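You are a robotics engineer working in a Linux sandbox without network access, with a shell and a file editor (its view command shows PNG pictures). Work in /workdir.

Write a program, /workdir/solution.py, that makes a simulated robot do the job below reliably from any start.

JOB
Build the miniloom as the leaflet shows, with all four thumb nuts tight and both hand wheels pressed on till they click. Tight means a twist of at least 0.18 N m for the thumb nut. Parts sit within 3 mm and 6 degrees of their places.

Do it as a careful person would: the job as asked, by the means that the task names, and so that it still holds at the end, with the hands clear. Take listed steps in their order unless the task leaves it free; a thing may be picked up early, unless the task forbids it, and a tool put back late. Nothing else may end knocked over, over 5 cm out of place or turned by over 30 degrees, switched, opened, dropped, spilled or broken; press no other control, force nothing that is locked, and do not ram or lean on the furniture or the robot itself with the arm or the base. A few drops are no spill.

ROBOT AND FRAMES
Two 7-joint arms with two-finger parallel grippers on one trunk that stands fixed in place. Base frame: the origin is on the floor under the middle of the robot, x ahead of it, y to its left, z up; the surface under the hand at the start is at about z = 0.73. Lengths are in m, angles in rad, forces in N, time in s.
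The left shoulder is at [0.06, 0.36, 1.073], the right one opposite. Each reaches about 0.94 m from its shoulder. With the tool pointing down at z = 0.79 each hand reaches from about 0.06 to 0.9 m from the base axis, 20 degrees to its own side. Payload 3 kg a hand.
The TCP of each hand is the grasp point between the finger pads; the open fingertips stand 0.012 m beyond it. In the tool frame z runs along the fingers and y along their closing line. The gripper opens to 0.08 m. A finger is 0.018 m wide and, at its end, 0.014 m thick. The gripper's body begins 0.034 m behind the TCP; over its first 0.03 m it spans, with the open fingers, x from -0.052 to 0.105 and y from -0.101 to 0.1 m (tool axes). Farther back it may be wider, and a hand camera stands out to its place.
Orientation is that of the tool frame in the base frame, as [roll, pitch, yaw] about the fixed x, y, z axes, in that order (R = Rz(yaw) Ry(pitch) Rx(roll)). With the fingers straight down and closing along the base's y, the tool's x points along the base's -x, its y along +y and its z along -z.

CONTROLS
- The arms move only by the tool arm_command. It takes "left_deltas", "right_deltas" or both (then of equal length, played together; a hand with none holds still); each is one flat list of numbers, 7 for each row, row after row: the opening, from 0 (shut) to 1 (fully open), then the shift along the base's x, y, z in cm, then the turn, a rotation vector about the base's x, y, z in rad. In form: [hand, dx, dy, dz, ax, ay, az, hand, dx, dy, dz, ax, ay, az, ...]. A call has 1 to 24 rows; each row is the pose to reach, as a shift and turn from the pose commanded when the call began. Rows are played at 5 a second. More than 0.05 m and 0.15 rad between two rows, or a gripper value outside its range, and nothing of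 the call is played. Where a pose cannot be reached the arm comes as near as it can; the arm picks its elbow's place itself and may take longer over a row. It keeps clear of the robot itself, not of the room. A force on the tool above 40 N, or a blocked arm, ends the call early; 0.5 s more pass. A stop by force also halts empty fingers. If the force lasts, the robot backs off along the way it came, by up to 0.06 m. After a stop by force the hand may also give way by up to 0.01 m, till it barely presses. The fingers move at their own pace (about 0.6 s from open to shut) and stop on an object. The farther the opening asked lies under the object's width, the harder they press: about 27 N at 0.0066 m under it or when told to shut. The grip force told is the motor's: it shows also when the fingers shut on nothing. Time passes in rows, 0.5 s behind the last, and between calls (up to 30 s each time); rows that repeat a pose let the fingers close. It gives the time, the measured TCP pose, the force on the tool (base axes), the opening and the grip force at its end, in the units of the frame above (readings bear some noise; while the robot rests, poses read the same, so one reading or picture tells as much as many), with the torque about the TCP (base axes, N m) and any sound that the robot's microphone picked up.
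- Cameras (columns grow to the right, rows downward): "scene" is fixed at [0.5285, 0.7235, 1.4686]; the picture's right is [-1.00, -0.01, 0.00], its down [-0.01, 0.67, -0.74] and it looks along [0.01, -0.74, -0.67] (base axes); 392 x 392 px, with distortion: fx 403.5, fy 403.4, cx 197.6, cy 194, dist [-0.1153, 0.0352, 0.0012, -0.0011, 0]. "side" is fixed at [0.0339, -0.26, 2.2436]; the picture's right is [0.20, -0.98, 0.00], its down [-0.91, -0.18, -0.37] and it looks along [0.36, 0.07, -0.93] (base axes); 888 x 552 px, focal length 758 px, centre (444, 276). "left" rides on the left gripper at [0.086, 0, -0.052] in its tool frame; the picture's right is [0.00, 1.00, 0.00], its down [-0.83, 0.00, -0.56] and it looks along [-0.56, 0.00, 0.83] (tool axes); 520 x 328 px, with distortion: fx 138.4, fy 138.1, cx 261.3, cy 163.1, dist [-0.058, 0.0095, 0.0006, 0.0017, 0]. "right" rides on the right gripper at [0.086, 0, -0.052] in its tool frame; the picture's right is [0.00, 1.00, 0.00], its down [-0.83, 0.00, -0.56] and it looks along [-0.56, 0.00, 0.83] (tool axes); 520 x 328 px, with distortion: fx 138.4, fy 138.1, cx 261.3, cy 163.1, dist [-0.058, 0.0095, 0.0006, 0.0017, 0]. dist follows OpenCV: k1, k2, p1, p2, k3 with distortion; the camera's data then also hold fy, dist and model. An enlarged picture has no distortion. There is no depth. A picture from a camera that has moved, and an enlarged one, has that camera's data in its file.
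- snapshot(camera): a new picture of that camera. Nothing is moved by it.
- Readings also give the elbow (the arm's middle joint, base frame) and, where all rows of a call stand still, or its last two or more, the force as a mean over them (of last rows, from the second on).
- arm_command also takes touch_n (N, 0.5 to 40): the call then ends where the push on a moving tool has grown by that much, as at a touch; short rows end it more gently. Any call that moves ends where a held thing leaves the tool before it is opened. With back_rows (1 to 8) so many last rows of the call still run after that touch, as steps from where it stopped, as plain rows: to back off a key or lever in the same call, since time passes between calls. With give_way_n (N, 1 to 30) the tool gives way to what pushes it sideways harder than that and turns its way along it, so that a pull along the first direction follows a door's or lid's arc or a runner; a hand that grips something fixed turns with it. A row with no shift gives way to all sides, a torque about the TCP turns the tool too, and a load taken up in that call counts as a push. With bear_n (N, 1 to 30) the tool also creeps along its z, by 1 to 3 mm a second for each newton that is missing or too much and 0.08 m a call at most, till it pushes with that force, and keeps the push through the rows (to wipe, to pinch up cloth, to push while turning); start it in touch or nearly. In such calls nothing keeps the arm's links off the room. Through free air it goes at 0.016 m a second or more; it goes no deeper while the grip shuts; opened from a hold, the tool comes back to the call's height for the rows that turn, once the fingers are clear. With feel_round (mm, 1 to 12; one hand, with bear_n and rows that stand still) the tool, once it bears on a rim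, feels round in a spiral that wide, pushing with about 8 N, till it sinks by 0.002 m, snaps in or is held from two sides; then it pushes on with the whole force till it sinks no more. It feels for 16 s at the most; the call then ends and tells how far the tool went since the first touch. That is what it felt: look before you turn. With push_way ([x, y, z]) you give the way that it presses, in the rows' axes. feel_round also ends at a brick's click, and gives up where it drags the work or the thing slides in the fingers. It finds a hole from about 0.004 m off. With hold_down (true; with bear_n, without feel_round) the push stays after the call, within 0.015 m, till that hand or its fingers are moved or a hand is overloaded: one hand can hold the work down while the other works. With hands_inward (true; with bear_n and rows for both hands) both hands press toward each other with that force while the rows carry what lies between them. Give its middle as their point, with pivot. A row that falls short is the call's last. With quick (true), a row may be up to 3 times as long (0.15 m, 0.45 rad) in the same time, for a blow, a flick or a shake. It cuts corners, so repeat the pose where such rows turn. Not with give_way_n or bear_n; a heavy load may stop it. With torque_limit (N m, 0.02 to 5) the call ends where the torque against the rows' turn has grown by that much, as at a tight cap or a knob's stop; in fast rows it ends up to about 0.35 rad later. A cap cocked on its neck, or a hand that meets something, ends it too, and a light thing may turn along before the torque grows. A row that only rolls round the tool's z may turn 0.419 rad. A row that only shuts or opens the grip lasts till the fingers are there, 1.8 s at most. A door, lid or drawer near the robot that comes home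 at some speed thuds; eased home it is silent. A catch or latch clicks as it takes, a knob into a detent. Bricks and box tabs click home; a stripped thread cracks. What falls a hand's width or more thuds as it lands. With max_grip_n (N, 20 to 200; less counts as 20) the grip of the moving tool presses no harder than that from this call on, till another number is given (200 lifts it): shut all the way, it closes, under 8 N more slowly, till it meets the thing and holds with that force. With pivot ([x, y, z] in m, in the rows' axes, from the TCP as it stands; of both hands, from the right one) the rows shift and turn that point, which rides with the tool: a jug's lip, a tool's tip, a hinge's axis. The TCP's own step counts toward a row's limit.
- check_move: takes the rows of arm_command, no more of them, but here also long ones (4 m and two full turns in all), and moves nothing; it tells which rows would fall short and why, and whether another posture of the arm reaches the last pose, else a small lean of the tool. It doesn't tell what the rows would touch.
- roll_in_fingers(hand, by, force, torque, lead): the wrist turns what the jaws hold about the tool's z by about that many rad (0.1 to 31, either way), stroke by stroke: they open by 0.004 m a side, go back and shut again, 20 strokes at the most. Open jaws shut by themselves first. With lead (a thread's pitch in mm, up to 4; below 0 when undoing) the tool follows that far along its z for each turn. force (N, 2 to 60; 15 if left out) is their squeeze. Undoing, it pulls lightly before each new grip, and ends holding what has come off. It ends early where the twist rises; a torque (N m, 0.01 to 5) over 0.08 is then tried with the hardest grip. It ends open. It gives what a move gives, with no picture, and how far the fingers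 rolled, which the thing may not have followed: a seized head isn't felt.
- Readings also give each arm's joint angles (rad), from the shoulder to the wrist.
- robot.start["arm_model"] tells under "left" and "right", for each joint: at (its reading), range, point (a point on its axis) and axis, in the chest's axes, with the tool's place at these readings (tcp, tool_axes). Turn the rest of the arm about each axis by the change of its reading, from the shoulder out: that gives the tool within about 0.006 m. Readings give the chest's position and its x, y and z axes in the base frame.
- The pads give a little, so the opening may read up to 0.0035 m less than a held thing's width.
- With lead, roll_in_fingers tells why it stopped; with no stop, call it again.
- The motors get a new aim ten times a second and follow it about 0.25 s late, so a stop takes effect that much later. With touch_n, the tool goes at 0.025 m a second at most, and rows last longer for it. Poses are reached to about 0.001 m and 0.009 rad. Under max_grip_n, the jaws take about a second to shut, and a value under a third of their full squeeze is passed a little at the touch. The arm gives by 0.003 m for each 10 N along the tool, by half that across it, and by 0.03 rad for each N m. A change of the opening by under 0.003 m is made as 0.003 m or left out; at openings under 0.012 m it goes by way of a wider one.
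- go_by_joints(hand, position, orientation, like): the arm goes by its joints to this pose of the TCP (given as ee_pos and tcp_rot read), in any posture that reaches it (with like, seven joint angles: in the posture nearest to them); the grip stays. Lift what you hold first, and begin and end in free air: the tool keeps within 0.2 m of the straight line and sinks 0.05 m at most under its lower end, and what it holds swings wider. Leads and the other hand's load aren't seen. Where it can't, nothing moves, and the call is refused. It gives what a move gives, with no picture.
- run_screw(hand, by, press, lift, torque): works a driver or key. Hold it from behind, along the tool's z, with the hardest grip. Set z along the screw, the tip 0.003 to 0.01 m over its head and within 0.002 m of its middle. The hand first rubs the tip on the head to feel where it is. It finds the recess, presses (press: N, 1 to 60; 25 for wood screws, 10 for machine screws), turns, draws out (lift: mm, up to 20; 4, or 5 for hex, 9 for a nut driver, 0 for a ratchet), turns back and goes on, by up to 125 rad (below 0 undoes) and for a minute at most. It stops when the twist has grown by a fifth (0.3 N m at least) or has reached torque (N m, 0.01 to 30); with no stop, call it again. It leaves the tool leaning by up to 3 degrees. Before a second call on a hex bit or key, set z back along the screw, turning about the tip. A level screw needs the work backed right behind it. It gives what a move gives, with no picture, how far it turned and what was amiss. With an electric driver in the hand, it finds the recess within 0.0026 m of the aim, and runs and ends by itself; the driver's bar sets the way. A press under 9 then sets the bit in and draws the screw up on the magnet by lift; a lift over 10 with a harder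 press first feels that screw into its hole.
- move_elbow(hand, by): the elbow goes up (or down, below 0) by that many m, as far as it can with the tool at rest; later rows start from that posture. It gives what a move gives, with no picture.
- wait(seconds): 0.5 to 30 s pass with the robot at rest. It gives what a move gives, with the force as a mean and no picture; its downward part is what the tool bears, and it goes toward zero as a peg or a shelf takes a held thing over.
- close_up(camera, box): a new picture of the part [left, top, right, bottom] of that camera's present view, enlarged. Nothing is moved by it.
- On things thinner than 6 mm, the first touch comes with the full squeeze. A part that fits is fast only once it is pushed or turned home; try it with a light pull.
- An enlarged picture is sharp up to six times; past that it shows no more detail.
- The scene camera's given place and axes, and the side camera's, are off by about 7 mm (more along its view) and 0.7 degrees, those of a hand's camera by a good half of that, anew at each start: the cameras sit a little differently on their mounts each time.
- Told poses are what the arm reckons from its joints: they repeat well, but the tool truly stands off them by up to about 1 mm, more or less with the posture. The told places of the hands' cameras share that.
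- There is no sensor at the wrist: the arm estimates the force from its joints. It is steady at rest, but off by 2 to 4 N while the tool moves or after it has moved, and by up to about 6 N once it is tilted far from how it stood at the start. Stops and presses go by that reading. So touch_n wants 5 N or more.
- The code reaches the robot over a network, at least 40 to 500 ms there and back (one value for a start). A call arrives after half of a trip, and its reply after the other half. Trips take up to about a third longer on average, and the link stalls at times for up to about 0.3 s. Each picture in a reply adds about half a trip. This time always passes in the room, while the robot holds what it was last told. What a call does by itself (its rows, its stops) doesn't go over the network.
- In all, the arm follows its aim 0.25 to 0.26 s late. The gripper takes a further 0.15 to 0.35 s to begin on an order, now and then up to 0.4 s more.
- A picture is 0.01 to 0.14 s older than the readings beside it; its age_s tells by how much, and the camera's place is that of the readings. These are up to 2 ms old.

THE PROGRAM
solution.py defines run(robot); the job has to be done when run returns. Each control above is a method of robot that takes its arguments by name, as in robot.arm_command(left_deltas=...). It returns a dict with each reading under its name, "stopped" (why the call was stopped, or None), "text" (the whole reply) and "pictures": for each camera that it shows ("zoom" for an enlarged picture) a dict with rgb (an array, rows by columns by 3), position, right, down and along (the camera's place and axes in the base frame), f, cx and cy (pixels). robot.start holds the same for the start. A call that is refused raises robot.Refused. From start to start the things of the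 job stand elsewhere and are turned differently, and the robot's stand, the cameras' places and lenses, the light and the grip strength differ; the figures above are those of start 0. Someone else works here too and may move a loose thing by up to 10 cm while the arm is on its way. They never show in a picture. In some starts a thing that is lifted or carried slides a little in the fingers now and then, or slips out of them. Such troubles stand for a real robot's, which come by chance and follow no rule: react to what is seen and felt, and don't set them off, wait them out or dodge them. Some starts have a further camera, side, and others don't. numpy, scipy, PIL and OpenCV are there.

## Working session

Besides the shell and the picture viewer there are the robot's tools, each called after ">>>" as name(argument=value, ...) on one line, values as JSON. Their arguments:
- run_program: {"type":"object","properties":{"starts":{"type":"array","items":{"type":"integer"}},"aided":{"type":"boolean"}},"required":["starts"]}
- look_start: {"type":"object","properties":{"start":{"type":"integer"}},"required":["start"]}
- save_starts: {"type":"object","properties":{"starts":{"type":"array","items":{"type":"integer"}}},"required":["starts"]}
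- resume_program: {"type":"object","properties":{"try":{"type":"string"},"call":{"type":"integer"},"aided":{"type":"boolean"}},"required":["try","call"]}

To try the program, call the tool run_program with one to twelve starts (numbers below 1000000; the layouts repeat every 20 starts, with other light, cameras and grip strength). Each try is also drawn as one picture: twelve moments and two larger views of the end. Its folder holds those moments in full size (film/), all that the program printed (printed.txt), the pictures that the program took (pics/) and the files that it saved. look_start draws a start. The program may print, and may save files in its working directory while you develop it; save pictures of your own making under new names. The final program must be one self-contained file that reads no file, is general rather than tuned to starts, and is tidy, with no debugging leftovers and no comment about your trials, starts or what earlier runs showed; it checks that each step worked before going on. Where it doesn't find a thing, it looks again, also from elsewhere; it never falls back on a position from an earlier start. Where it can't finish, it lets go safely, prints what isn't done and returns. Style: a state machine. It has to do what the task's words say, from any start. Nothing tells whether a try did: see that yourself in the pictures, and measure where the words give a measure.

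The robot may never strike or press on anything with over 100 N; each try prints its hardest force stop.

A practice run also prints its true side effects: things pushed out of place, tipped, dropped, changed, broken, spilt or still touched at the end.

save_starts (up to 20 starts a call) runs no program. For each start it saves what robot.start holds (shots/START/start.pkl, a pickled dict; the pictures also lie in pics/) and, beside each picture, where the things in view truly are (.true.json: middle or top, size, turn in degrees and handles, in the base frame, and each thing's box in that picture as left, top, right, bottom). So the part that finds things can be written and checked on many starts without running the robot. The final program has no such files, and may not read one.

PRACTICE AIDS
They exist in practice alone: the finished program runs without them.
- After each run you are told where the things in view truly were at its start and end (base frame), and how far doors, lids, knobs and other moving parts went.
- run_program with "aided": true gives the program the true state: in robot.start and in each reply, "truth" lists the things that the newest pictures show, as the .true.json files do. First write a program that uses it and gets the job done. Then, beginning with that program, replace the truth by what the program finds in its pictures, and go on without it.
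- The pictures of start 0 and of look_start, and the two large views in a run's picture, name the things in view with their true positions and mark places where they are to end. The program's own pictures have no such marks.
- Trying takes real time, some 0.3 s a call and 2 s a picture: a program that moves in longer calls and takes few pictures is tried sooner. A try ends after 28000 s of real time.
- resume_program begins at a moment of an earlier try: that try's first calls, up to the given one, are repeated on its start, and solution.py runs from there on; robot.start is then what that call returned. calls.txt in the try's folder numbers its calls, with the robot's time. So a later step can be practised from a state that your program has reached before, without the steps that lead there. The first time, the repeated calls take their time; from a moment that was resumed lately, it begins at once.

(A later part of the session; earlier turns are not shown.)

View /workdir/pics/a.jpg

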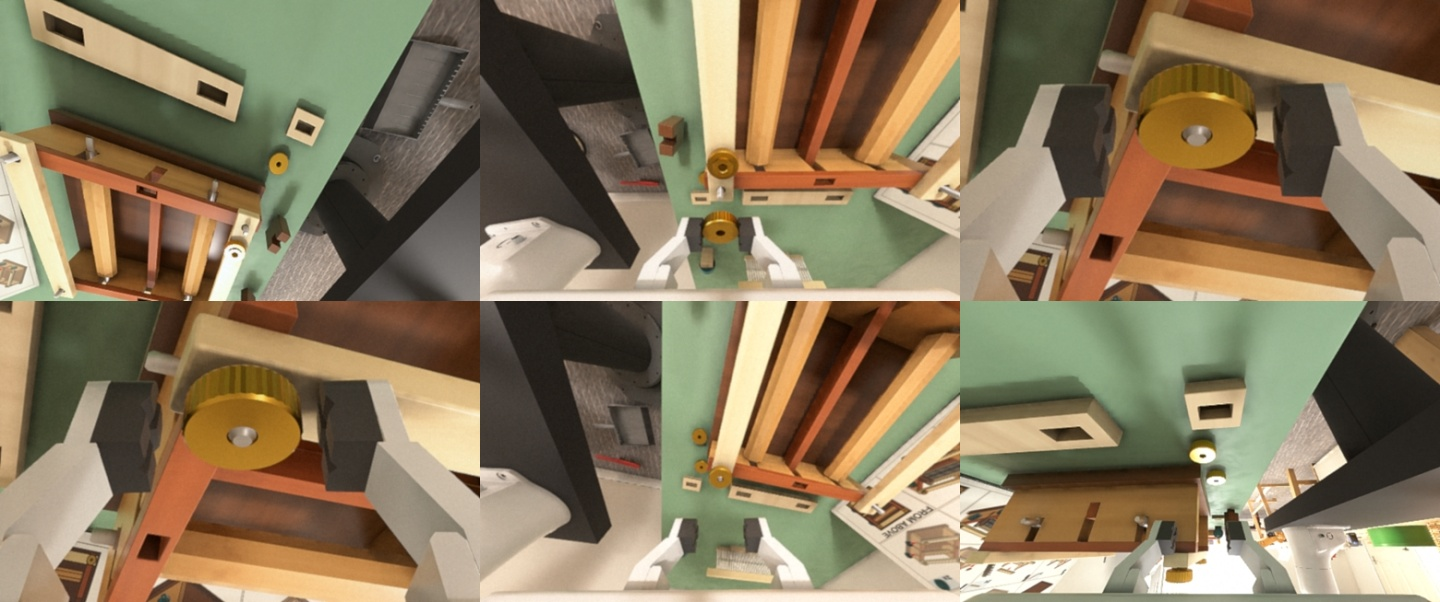

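```bash
cd /workdir && ls && wc -l src/*
```

```text
__pycache__
build.sh
dev.py
ed.py
f.sh
lay.py
lg.sh
lib0.py
lint.py
m2.py
meas.py
mont.py
mounts0.pkl
par.sh
pics
res.sh
runs
shots
solution.py
src
start0
t_cal.py
t_col.py
t_det.py
t_drop.py
t_fall.py
t_find.py
t_plan.py
t_why.py
tp.sh
tr.py
x_a0.py
x_dev.py
x_drop.py
x_survey.py
x_t.py
   177 src/a_geom.py
   110 src/b_kit.py
   194 src/c_vision.py
   139 src/d_arm.py
   118 src/e_bench.py
   435 src/f_plan.py
   314 src/g_find.py
   572 src/h_build.py
  2059 total
```

```bash
cd /workdir && cat src/h_build.py
```

```text
# ---------------------------------------------------------------- the job, as a state machine

AHEAD = (120, 0, 400, 176)
BROAD = (10, 0, 510, 315)
WIDE = (50, 0, 470, 270)
ALONG = (130, 0, 390, 260)
TOUCH, FIRM_PUSH = 8, 31
TIGHT, THREAD_PITCH, STROKE = 0.21, 1.0, 2.4
MOST_MISHAPS, MOST_PLANS = 25, 120


class Mishap(Exception):
    """A step did not work; the machine recovers and plans anew."""


class Builder:
    """Each state is a method that returns the next state, or None at the end."""

    def __init__(self, robot):
        self.robot = robot
        self.arms = {hand: Arm(robot, hand) for hand in SIDES}
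        self.arm = self.bench = self.planner = self.job = None
        self.held, self.braced = None, False
        self.leads, self.guesses, self.doubted, self.views, self.entries, self.flaws = [], [], [], [], [], []
        self.mishaps = self.plans = self.searches = self.sweeps = self.setbacks = self.attempts = 0
        self.height = self.proofs = 0

    def run(self):
        state = self.find_plate
        while state:
            state = self.step(state)

    def step(self, state):
        try:
            return state()
        except (Mishap, self.robot.Refused) as mishap:
            print(f'{state.__name__}: {mishap}')
            self.mishaps += 1
            return self.recover if self.mishaps < MOST_MISHAPS else self.finish

    # -- helpers

    def route(self, arm, start, goal, held=None):
        part = None if held is None else self.job.part
        load = [] if held is None else [carry(held, part.shape.skin)]
        return Relief(self.bench.bodies(part)).route(arm.hand, start, goal, load)

    def travel(self, arm, goal, held=None):
        corners = self.route(arm, arm.pose, goal, held) if self.bench else [goal, goal]
        if corners is None:
            raise Mishap('no way leads there')
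        self.follow(arm, corners, 0.045 if held is None else 0.03)

    def follow(self, arm, corners, stride):
        arm.raise_elbow()
        self.go(arm, *corners[:-1], stride=stride)
        arm.straighten()
        if length(corners[-1][:3, 3] - arm.pose[:3, 3]) > 3 * MM:
            self.go(arm, corners[-1], stride=stride)

    @staticmethod
    def go(arm, *corners, **options):
        stopped = arm.move(*corners, **options)
        if stopped:
            raise Mishap(stopped)

    def park(self, arm):
        if length(arm.pose[:3, 3] - PARKED[arm.hand][:3, 3]) > 0.03:
            self.travel(arm, PARKED[arm.hand])

    def take_arm(self, hand):
        self.park(self.arms['left' if hand == 'right' else 'right'])
        self.arm = self.arms[hand]
        return self.arm

    def view_from(self, hand, eye, rotation=DOWN):
        """A view from that place, or from as near to it as the arm reaches."""
        arm, tool = self.take_arm(hand), pose(eye, rotation) @ at(-86, 0, 52)
        ease = SHOULDERS[hand] + 0.45 * X - tool[:3, 3]
        choices = [shifted(tool, share * ease) for share in np.linspace(0, 1, 30)]
        self.travel(arm, next((choice for choice in choices if reach_margin(hand, choice) > 0.015
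                               and self.route(arm, arm.pose, choice)), choices[-1]))
        return arm.look(AHEAD)

    def look_round(self, centre):
        """Views of a place on the table from four sides."""
        hand, views = 'left' if centre[1] > 0 else 'right', []
        for yaw in (0.9, 0.1, -0.8, -1.9):
            swing = turn(Z * yaw * SIDES[hand]) @ turn(Y * -0.15)
            views.append(self.view_from(hand, np.r_[centre[:2], TABLE_Z] + swing @ (-0.07, 0, 0.33), swing @ DOWN))
        return views

    def look_all_over(self, shift):
        views = []
        for row, y in enumerate((0.42, 0.2, -0.03, -0.27, -0.5)):
            for x, skew in ((-0.13, -0.04), (0.07, 0.04))[::BOTH[row % 2]]:
                eye = self.bench.origin[:3, 3] + (x, y + skew, 0.34) + shift
                views.append(self.view_from('left' if y > 0 else 'right', eye))
        return views

    def scene(self, views, *without):
        return Scene(views, self.bench.table, self.bench.bodies(*without))

    def lose(self, part, *frames):
        """Strikes a part off the bench, to be looked for round its last known pose and at the other poses."""
        for parts in (self.bench.loose, self.bench.fitted):
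            if part in parts:
                parts.remove(part)
        self.leads.append(part.centre)
        self.guesses += [(part.kind, frame) for frame in frames or [part.frame]]

    def goal(self, short=0.0):
        """The tool pose that holds the part so many mm short of its place."""
        target = self.job.target
        frame = target.frame if target.seat is None else self.bench.plate.frame @ target.seat
        return shifted(frame, way_out(self.job.kind, frame) * short * MM) @ inverse(self.held)

    def outward(self):
        return unit(self.goal(1)[:3, 3] - self.goal()[:3, 3])

    def shortfall(self):
        """How many mm the held part is still short of its place."""
        return (self.arm.pose[:3, 3] - self.goal()[:3, 3]) @ self.outward() / MM

    def measure_part(self, closely):
        """Finds the held part in a new picture, which it returns."""
        arm, part = self.arm, self.job.part
        self.check_grip()
        part.frame = arm.pose @ self.held
        if closely and part.kind not in LONG_GRIPS:
            view = arm.look(arm.window(np.vstack([part.corners + 0.02 * way for way in (X, -X, Y, -Y, -2 * Z)])))
        else:
            view = arm.look(ALONG if closely else WIDE)
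        self.held = fit_held(part, self.held, arm.pose, [view], self.bench.fitted).frame
        view.blockers.append((part.shape, arm.pose @ self.held))
        return view

    def measure(self, spread):
        """Finds the held part in a new picture, and the loom in all those taken since it was last touched."""
        self.views.append(self.measure_part(bool(self.views)))
        if not self.measure_loom(self.views, spread):
            raise Mishap('the loom is not where it was')

    def measure_loom(self, views, spread):
        loom = fit_loom(self.bench, views, spread)
        self.bench.move_plate(loom.frame)
        return loom.quality > 0.4

    def feel_in(self, enough):
        """While the part rests on a rim and still gets on, feels round for the opening."""
        before = np.inf
        while enough < self.shortfall() < before - 2 and self.holding():
            before = self.shortfall()
            self.arm.play([self.arm.pose] * 3, bear_n=TOUCH, feel_round=3, push_way=(-self.outward()).tolist())

    def holding(self):
        return self.arm.holds(self.job.grasp.width, self.job.grasp.rough)

    def check_grip(self):
        if not self.holding():
            raise Mishap(f'the {self.job.kind} is not in the fingers')

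    # -- getting to know the table

    def find_plate(self):
        arm = self.take_arm('right')
        for place in ((0.52, -0.06, 1.14), (0.45, -0.2, 1.2), (0.45, 0.1, 1.2)):
            self.travel(arm, pose(place + 0.01 * self.mishaps * Y, DOWN))
            plate = find_base(arm.look(BROAD), [])
            if plate is not None:
                self.bench = Bench(plate)
                return self.calibrate
        raise Mishap('the base plate is not to be seen')

    def calibrate(self):
        """Looks at the plate with each wrist turned four ways, to learn how its camera sits."""
        plate, plates = self.bench.plate.frame, []
        for hand in ('right', 'left'):
            views = []
            for yaw, tilt in ((-1.4, 0), (0, 0.25), (0, -0.3), (0.9, 0)):
                swing = turn(Z * yaw * SIDES[hand]) @ turn(Y * tilt)
                views.append(self.view_from(hand, plate[:3, 3] + swing @ (-0.06, 0, 0.25), swing @ DOWN))
            starts = [shifted(plate, 0.012 * way) for way in (0 * X, X, -X, Y, -Y)]
            agreement, mount, plate = max((fit_mount(views, start) for start in starts), key=lambda found: found[0])
            if agreement < 0.6:
                raise Mishap('the plate does not look the same from all sides')
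            self.arm.mount = mount
            plates.append(plate)
        self.bench = Bench(nudged(plates[0], step_between(*plates) / 2))
        self.planner = Planner(self.bench)
        return self.survey

    def survey(self):
        """Looks over the whole table, from new places each time."""
        bench = self.bench
        views = self.look_all_over(((0, 0, 0), (0.04, -0.1, -0.03), (-0.03, 0.09, -0.03))[self.sweeps % 3])
        self.sweeps += 1
        if all(body.kind != 'leaflet' or body.centre[1] > bench.high[1] for body in bench.fixed):
            bench.fixed.append(find_leaflet(views, bench.origin))
        for upright in (False, True) if bench.loose or bench.fitted else (True,):
            self.leads += find_parts(bench, views, -np.inf, np.inf, bench.rests, upright)
        return self.plan

    def search(self):
        """Looks round a place for missing parts, however they lie."""
        centre = self.leads[0]
        self.leads = [lead for lead in self.leads if length((lead - centre)[:2]) > 0.05]
        views = self.look_round(centre)
        if length((centre - self.bench.plate.centre)[:2]) < 0.2:
            self.measure_loom(views, 6)
        self.searches += 1
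        for upright in (False, True):
            leads = find_parts(self.bench, views, centre[:2] - 0.28, centre[:2] + 0.28, self.guesses + self.bench.rests, upright)
            self.leads += [lead for lead in leads if length((lead - centre)[:2]) > 0.05 and self.searches < 6]
        return self.plan

    # -- mishaps

    def recover(self):
        arm, job = self.arm, self.job
        if self.held is not None:
            if self.holding():
                return self.withdraw
            job.part.frame, self.held = arm.pose @ self.held, None
            self.lose(job.part, job.source.frame, shifted(job.target.frame, (job.kind == 'nut') * 6.5 * MM * Z))
            arm.grip(min(arm.width + 0.012, job.source.opening(job.grasp)))
        self.unbrace()
        for other in self.arms.values():
            if length(other.pose[:3, 3] - MEETING) < 0.12:
                other.move(other.pose @ at(0, 0, -130), stride=0.02)
        if arm.pose[2, 3] < TABLE_Z + 0.2:
            arm.move(shifted(arm.pose, 0.06 * way_in(arm.pose)), stride=0.015)
        return self.plan if self.planner else self.find_plate

    def withdraw(self):
        """Backs a held part away to try again; the second time, it is put down to be taken anew."""
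        job, arm, bench = self.job, self.arm, self.bench
        self.setbacks += 1
        if self.setbacks > 4:
            return self.finish
        clear = ENTRIES[job.kind][0] + 10
        if length(arm.pose[:3, 3] - self.goal()[:3, 3]) < clear * MM:
            self.go(arm, shifted(arm.pose, self.outward() * (clear - self.shortfall()) * MM), stride=0.005)
        self.unbrace()
        self.take_arm(job.hand)
        if self.views and not self.measure_loom(self.views, 6):
            self.go(arm, shifted(arm.pose, 0.12 * Z))
            view = self.measure_part(False)
            plate = find_base(view, bench.fixed)
            if plate is not None:
                bench.move_plate(plate)
                self.measure_loom([view], 8)
        if self.setbacks > 1:
            self.planner.bar(job.hand, job.target.frame @ job.grasp.tool)
            refuge = self.planner.refuge(job)
            if refuge:
                job.target, job.sequel = refuge, None
        return self.carry

    # -- one transfer

    def plan(self):
        bench, kind = self.bench, self.bench.next_kind()
        self.plans += 1
        if kind is None or self.plans > MOST_PLANS:
            return self.finish
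        if any(map(bench.unfound, SEATS)):
            if self.leads:
                return self.search
            if self.sweeps < (3 if bench.unfound(kind) else 2):
                return self.survey
        else:
            self.leads, self.guesses, self.sweeps, self.searches = [], [], 0, 0
        self.views, self.setbacks = [], 0
        self.job = self.planner.next_transfer(kind) if any(part.kind == kind for part in bench.loose) else None
        if self.job is None and self.mishaps < MOST_MISHAPS:
            for part in [part for part in bench.loose if part.kind == kind]:
                self.lose(part)
            self.planner.barred, self.mishaps = [], self.mishaps + 5
            return self.plan
        return self.approach if self.job else self.finish

    def approach(self):
        """Goes over the part if the arm can follow the whole transfer; if not from here, perhaps from nearer by."""
        job = self.job
        arm = self.take_arm(job.hand)
        pick, place = (site.frame @ job.grasp.tool for site in (job.source, job.target))
        nearer = pose((0.45, 0.6 * pick[1, 3], TABLE_Z + 0.24), pick[:3, :3])
        for last in (False, True):
            there = self.route(arm, arm.pose, shifted(pick, 0.07 * way_in(pick)))
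            onward = self.route(arm, pick, place, inverse(job.grasp.tool))
            reached = there and arm.can_follow(there + [pick])
            if reached and onward and arm.can_follow(there + onward):
                job.part.frame, arm.opening = job.source.frame, min(job.source.opening(job.grasp), FULL_OPENING)
                self.follow(arm, there, 0.045)
                return self.inspect
            way = None if last else self.route(arm, arm.pose, nearer)
            if way and arm.can_follow(way):
                self.follow(arm, way, 0.045)
        self.planner.bar(job.hand, place if reached else pick)
        return self.plan

    def inspect(self):
        """Finds the part anew from right over it, and sees whether its neighbours are still in their places."""
        job, arm, part = self.job, self.arm, self.job.part
        views = [arm.look(WIDE)] + ([] if job.kind in LONG_GRIPS else [arm.look(arm.window(part.corners))])
        bare = self.scene(views[:1], *self.bench.loose)
        gone = [other for other in self.bench.loose if other is not part and bare.support(other.kind, other.frame) < -0.5
                and all(length(other.centre - place) > 0.01 for place in self.doubted)]
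        self.doubted += [other.centre for other in gone]
        scene = self.scene(views, part)
        sighting = scene.locate(part.kind, part.frame, 5)
        if sighting.fit.count > 15 and sighting.sure < 0.45:
            gone.append(part)
        for other in gone:
            self.lose(other)
        found = sighting.frame if sighting.fit.count > 15 else part.frame
        spins = part.kind == 'nut' or part.kind == 'wheel' and not part.upright
        part.frame = pose(found[:3, 3], part.frame[:3, :3]) if spins else found
        job.source = self.planner.source(part)
        return self.plan if gone or job.source.gaps(job.grasp).min() < -1 * MM else self.grasp

    def grasp(self):
        job, arm = self.job, self.arm
        tool = job.part.frame @ job.grasp.tool
        up = way_in(tool)
        arm.move(shifted(tool, 0.06 * up), shifted(tool, 0.025 * up), stride=0.005, touch_n=TOUCH) \
            or arm.move(shifted(tool, 0.021 * up), tool, stride=0.005, touch_n=TOUCH)
        if arm.pose[2, 3] - tool[2, 3] > 3 * MM:
            self.planner.bar(job.hand, tool)
            raise Mishap(f'the hand touched something over the {job.kind}')
        centred = (job.kind == 'nut', True, False)
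        self.held = shifted(inverse(job.grasp.tool), np.where(centred, 0, carry(inverse(arm.pose), tool[:3, 3])))
        arm.grip(0)
        self.check_grip()
        slides = job.kind == 'heddle' and job.part.upright and job.target.seat is None and not job.sequel
        return self.slide if slides else self.lift

    def slide(self):
        arm = self.arm
        shift = self.job.target.frame[:3, 3] - self.job.source.frame[:3, 3]
        along = self.job.part.frame[:3, 0]
        end = shifted(arm.pose, along * (along @ shift))
        self.go(arm, shifted(arm.pose, 3 * MM * Z), shifted(end, 3 * MM * Z), end, stride=0.008)
        return self.release

    def lift(self):
        job, arm = self.job, self.arm
        self.go(arm, shifted(arm.pose, 0.02 * way_out(job.kind, job.part.frame)), stride=0.005)
        self.check_grip()
        return self.carry

    def carry(self):
        job = self.job
        if job.sequel:
            self.travel(self.arm, self.goal(), self.held)
            return self.hand_over
        if job.target.seat is None:
            self.travel(self.arm, self.goal(40), self.held)
            return self.lay_down if job.grasp.rough else self.set_down
        self.entries, self.attempts, self.arm.sounds = list(ENTRIES[job.kind]), 0, ''
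        return self.sight

    def hand_over(self):
        """The other hand takes the part in the air; only then does this one let go."""
        giver, taker, sequel = self.arm, self.arms[self.job.sequel.hand], self.job.sequel
        self.measure_part(True)
        self.go(giver, self.goal(), stride=0.01)
        tool = giver.pose @ self.held @ sequel.grasp.tool
        ready = tool @ at(0, 0, -130)
        taker.opening = opening = (sequel.grasp.width + 12) * MM
        self.go(taker, shifted(ready, SIDES[taker.hand] * 0.1 * Y), ready, tool @ at(0, 0, -50))
        stopped = taker.move(tool, stride=0.005, touch_n=TOUCH)
        if not stopped:
            taker.grip(0)
        if stopped or not taker.holds(sequel.grasp.width):
            taker.grip(opening)
            self.go(taker, ready)
            raise Mishap(f'the other hand could not take the {sequel.kind}')
        giver.grip((self.job.grasp.width + 12) * MM)
        self.job, self.arm, self.held = sequel, taker, inverse(sequel.grasp.tool)
        back = giver.pose @ at(0, 0, -130)
        self.go(giver, back, shifted(back, SIDES[giver.hand] * 0.1 * Y), stride=0.02)
        self.park(giver)
        self.measure_part(True)
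        return self.carry

    def sight(self):
        """Hovers beside the seat, so that the part does not hide it."""
        hover = self.goal(self.entries[0] + 22)
        side = hover[:3, 1] * np.sign(hover[:3, 1] @ (self.bench.plate.centre - hover[:3, 3]))
        self.travel(self.arm, shifted(hover, side * 0.04 * (self.job.kind == 'frame')), self.held)
        self.views = []
        self.measure(6)
        return self.brace if self.job.kind == 'wheel' and not self.braced else self.align

    def brace(self):
        """The left hand takes hold of the left side of the loom, opposite the wheel's seat."""
        left = self.arms['left']
        hold = levelled(self.bench.plate.frame) @ at(np.sign(self.job.target.seat[0, 3]) * 36, 90, 63) @ pose(rotation=DOWN)
        left.opening = 0.034
        self.travel(left, shifted(hold, 0.035 * Z))
        self.braced = True
        self.go(left, hold, stride=0.005, touch_n=TOUCH)
        left.grip(0)
        if not left.holds(16):
            raise Mishap('the left hand has no hold on the loom')
        self.views = []
        return self.align

    def unbrace(self):
        left = self.arms['left']
        if self.braced:
            left.grip(0.034)
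            left.move(shifted(left.pose, 0.07 * Z))
            self.braced = False

    def set_down(self):
        self.measure_part(True)
        self.arm.move(self.goal(25), self.goal(-1), stride=0.005, touch_n=TOUCH)
        if self.job.kind in dict(RESTING):
            self.feel_in(4)
        self.check_grip()
        if self.shortfall() > 5:
            raise Mishap(f'something is in the way of the {self.job.kind}')
        return self.release

    def lay_down(self):
        """Lets a roughly held part settle on the table, where it is then looked for anew."""
        job, arm = self.job, self.arm
        arm.move(self.goal(25), self.goal(), stride=0.005, touch_n=TOUCH)
        arm.grip(job.target.opening(job.grasp))
        job.part.frame, self.held = job.target.frame, None
        self.lose(job.part)
        raise Mishap(f'the {job.kind} had to be laid down')

    def align(self):
        """Hovers just short of the seat until a picture asks for no more than a small correction."""
        hover = self.entries[0] + 5
        for _ in range(3):
            self.go(self.arm, self.goal(hover + 10), self.goal(hover), stride=0.005)
            self.measure(2.5)
            if length(step_between(self.arm.pose, self.goal(hover)) * (1, 1, 1, 0.1, 0.1, 0.1)) < 4 * MM:
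                break
        return self.insert

    def insert(self):
        arm, kind, entry = self.arm, self.job.kind, self.entries[0]
        depth = self.entries[1] + 5 if self.entries[1:] else -2
        enough = max(depth, 0) + {'nut': 9.5, 'wheel': 4}.get(kind, 3)
        arm.move(self.goal(entry + 2.5), stride=0.003, touch_n=TOUCH)
        arm.move(self.goal(entry + 2), self.goal(depth), stride=0.003, touch_n=TOUCH)
        self.feel_in(enough)
        self.check_grip()
        aside = length((arm.pose - self.goal(self.shortfall()))[:3, 3]) / MM
        if -4 < self.shortfall() < enough and aside < 3.5 + self.attempts:
            self.entries.pop(0)
            self.attempts, self.proofs, self.height = 0, 0, self.shortfall()
            return self.align if self.entries else {'nut': self.screw, 'wheel': self.press}.get(kind, self.release)
        self.attempts += 1
        if self.attempts > 2:
            raise Mishap(f'the {self.job.kind} does not go in')
        self.go(arm, shifted(arm.pose, self.outward() * (entry + 10 - self.shortfall()) * MM), stride=0.005)
        self.views = []
        self.measure(5)
        return self.align

    def screw(self):
        """One stroke of the wrist. A nut is tight once it has twice withstood the twist and then held against the hand."""
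        arm = self.arm
        arm.grip(0)
        withstood = (self.height < 2 or self.attempts > 8) and arm.twist(0.7, swing=0.035, torque_limit=TIGHT)
        angle = min(STROKE - arm.roll, 0.8 if withstood else np.inf)
        arm.twist(angle, 0.8 * MM, 0.06 if withstood else 0.41)
        self.height = max(self.height - THREAD_PITCH * angle / (2 * np.pi), 0.3)
        borne = arm.torque[2]
        arm.grip(0.037)
        self.proofs += bool(withstood) and borne - arm.torque[2] > 0.08
        self.attempts += 1
        if self.proofs < 2 and self.attempts < 24:
            return self.regrip
        if self.proofs < 2:
            self.flaws.append('a thumb nut did not prove tight')
        return self.release

    def regrip(self):
        """Turns the open hand back and sees how far the nut has come."""
        arm, nut = self.arm, self.job.part
        if arm.roll > STROKE - 1.5:
            arm.twist(-STROKE - arm.roll)
        nut.frame = self.goal(self.height) @ self.held
        if self.attempts % 2:
            view = arm.look(arm.window(carry(nut.frame, 2 * nut.shape.corners)))
            found = fit([(nut.shape, ALONE)], nut.frame, [view], [], (0.3, 0.3, 4, 0.1, 0.1, 0.1), (4, 3, 2, 1, 1))
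            if found.quality > 0.5:
                self.height = max(self.height + 0.7 * (found.frame[2, 3] - nut.frame[2, 3]) / MM, 0.3)
        above = self.goal(self.height) @ self.held @ self.job.grasp.tool
        arm.play([pose(above[:3, 3], turn(Z * lean_and_yaw(arm.hand, arm.pose)[1]) @ DOWN)])
        return self.screw

    def press(self):
        """Pushes the wheel along its axle till it clicks; if it does not, again with the shut fingertips."""
        arm, out = self.arm, self.outward()
        while 'snap' not in arm.sounds and arm.force @ out < FIRM_PUSH + 2 * self.attempts and self.shortfall() > -30:
            if arm.move(shifted(arm.pose, -2 * MM * out), stride=MM):
                break
        arm.move(shifted(arm.pose, out * (arm.force @ out) * 0.45 * MM), stride=0.003)
        if 'snap' in arm.sounds:
            return self.release
        self.attempts += 1
        if self.attempts > 2:
            raise Mishap('the wheel does not click')
        if self.attempts == 1:
            arm.grip(0.055)
            self.go(arm, shifted(self.goal(25), -0.002 * Z), stride=0.008)
            arm.grip(0)
            arm.move(shifted(self.goal(-10), -0.002 * Z), stride=0.003, touch_n=TOUCH)
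        return self.press

    def release(self):
        job, arm, bench, out = self.job, self.arm, self.bench, self.outward()
        job.part.frame, self.held = job.target.frame, None
        if job.target.seat is not None:
            job.part.seat = job.target.seat
            bench.loose.remove(job.part)
            bench.fitted.append(job.part)
            bench.move_plate(levelled(bench.plate.frame))
        arm.grip(job.target.opening(job.grasp))
        arm.move(shifted(arm.pose, 0.015 * out), shifted(arm.pose, 0.015 * out + 0.055 * Z), stride=0.012)
        self.unbrace()
        return self.check

    def check(self):
        """Sees that the part is where it was put, if need be from more sides. Nuts and wheels have shown it by holding."""
        part, views = self.job.part, [self.arm.look(WIDE)]
        fitted = part.seat is not None
        for last in (False, True):
            if fitted:
                self.measure_loom(views, 6)
            if fitted and part.kind in ('nut', 'wheel'):
                break
            sighting = self.scene(views, part).locate(part.kind, part.frame, 3)
            ends = part.shape.corners * X
            if sighting.fit.quality > 0.62 and length(carry(sighting.frame, ends) - carry(part.frame, ends)).max() < 3.5 * MM:
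                break
            if last or not fitted:
                print(f'check: the {part.kind} is not where it was put')
                self.lose(part)
                break
            views = self.look_round(part.centre)
        return self.plan

    def finish(self):
        """Sets down whatever is still held, takes the hands away and tells what is not done."""
        with contextlib.suppress(Mishap, self.robot.Refused):
            if self.held is not None:
                self.arm.move(shifted(self.arm.pose, (TABLE_Z - self.arm.pose[2, 3]) * Z), stride=0.005, touch_n=TOUCH)
                self.arm.grip(self.arm.width + 0.012)
            self.unbrace()
        for arm in self.arms.values():
            with contextlib.suppress(Mishap, self.robot.Refused):
                self.park(arm)
        missing = [kind for kind in SEATS for _ in (self.bench.free_seats(kind) if self.bench else SEATS[kind])]
        undone = self.flaws + (['not fitted: ' + ', '.join(missing)] if missing else [])
        print('; '.join(undone) or 'The miniloom is built.')
        return None


def run(robot):
    Builder(robot).run()
```

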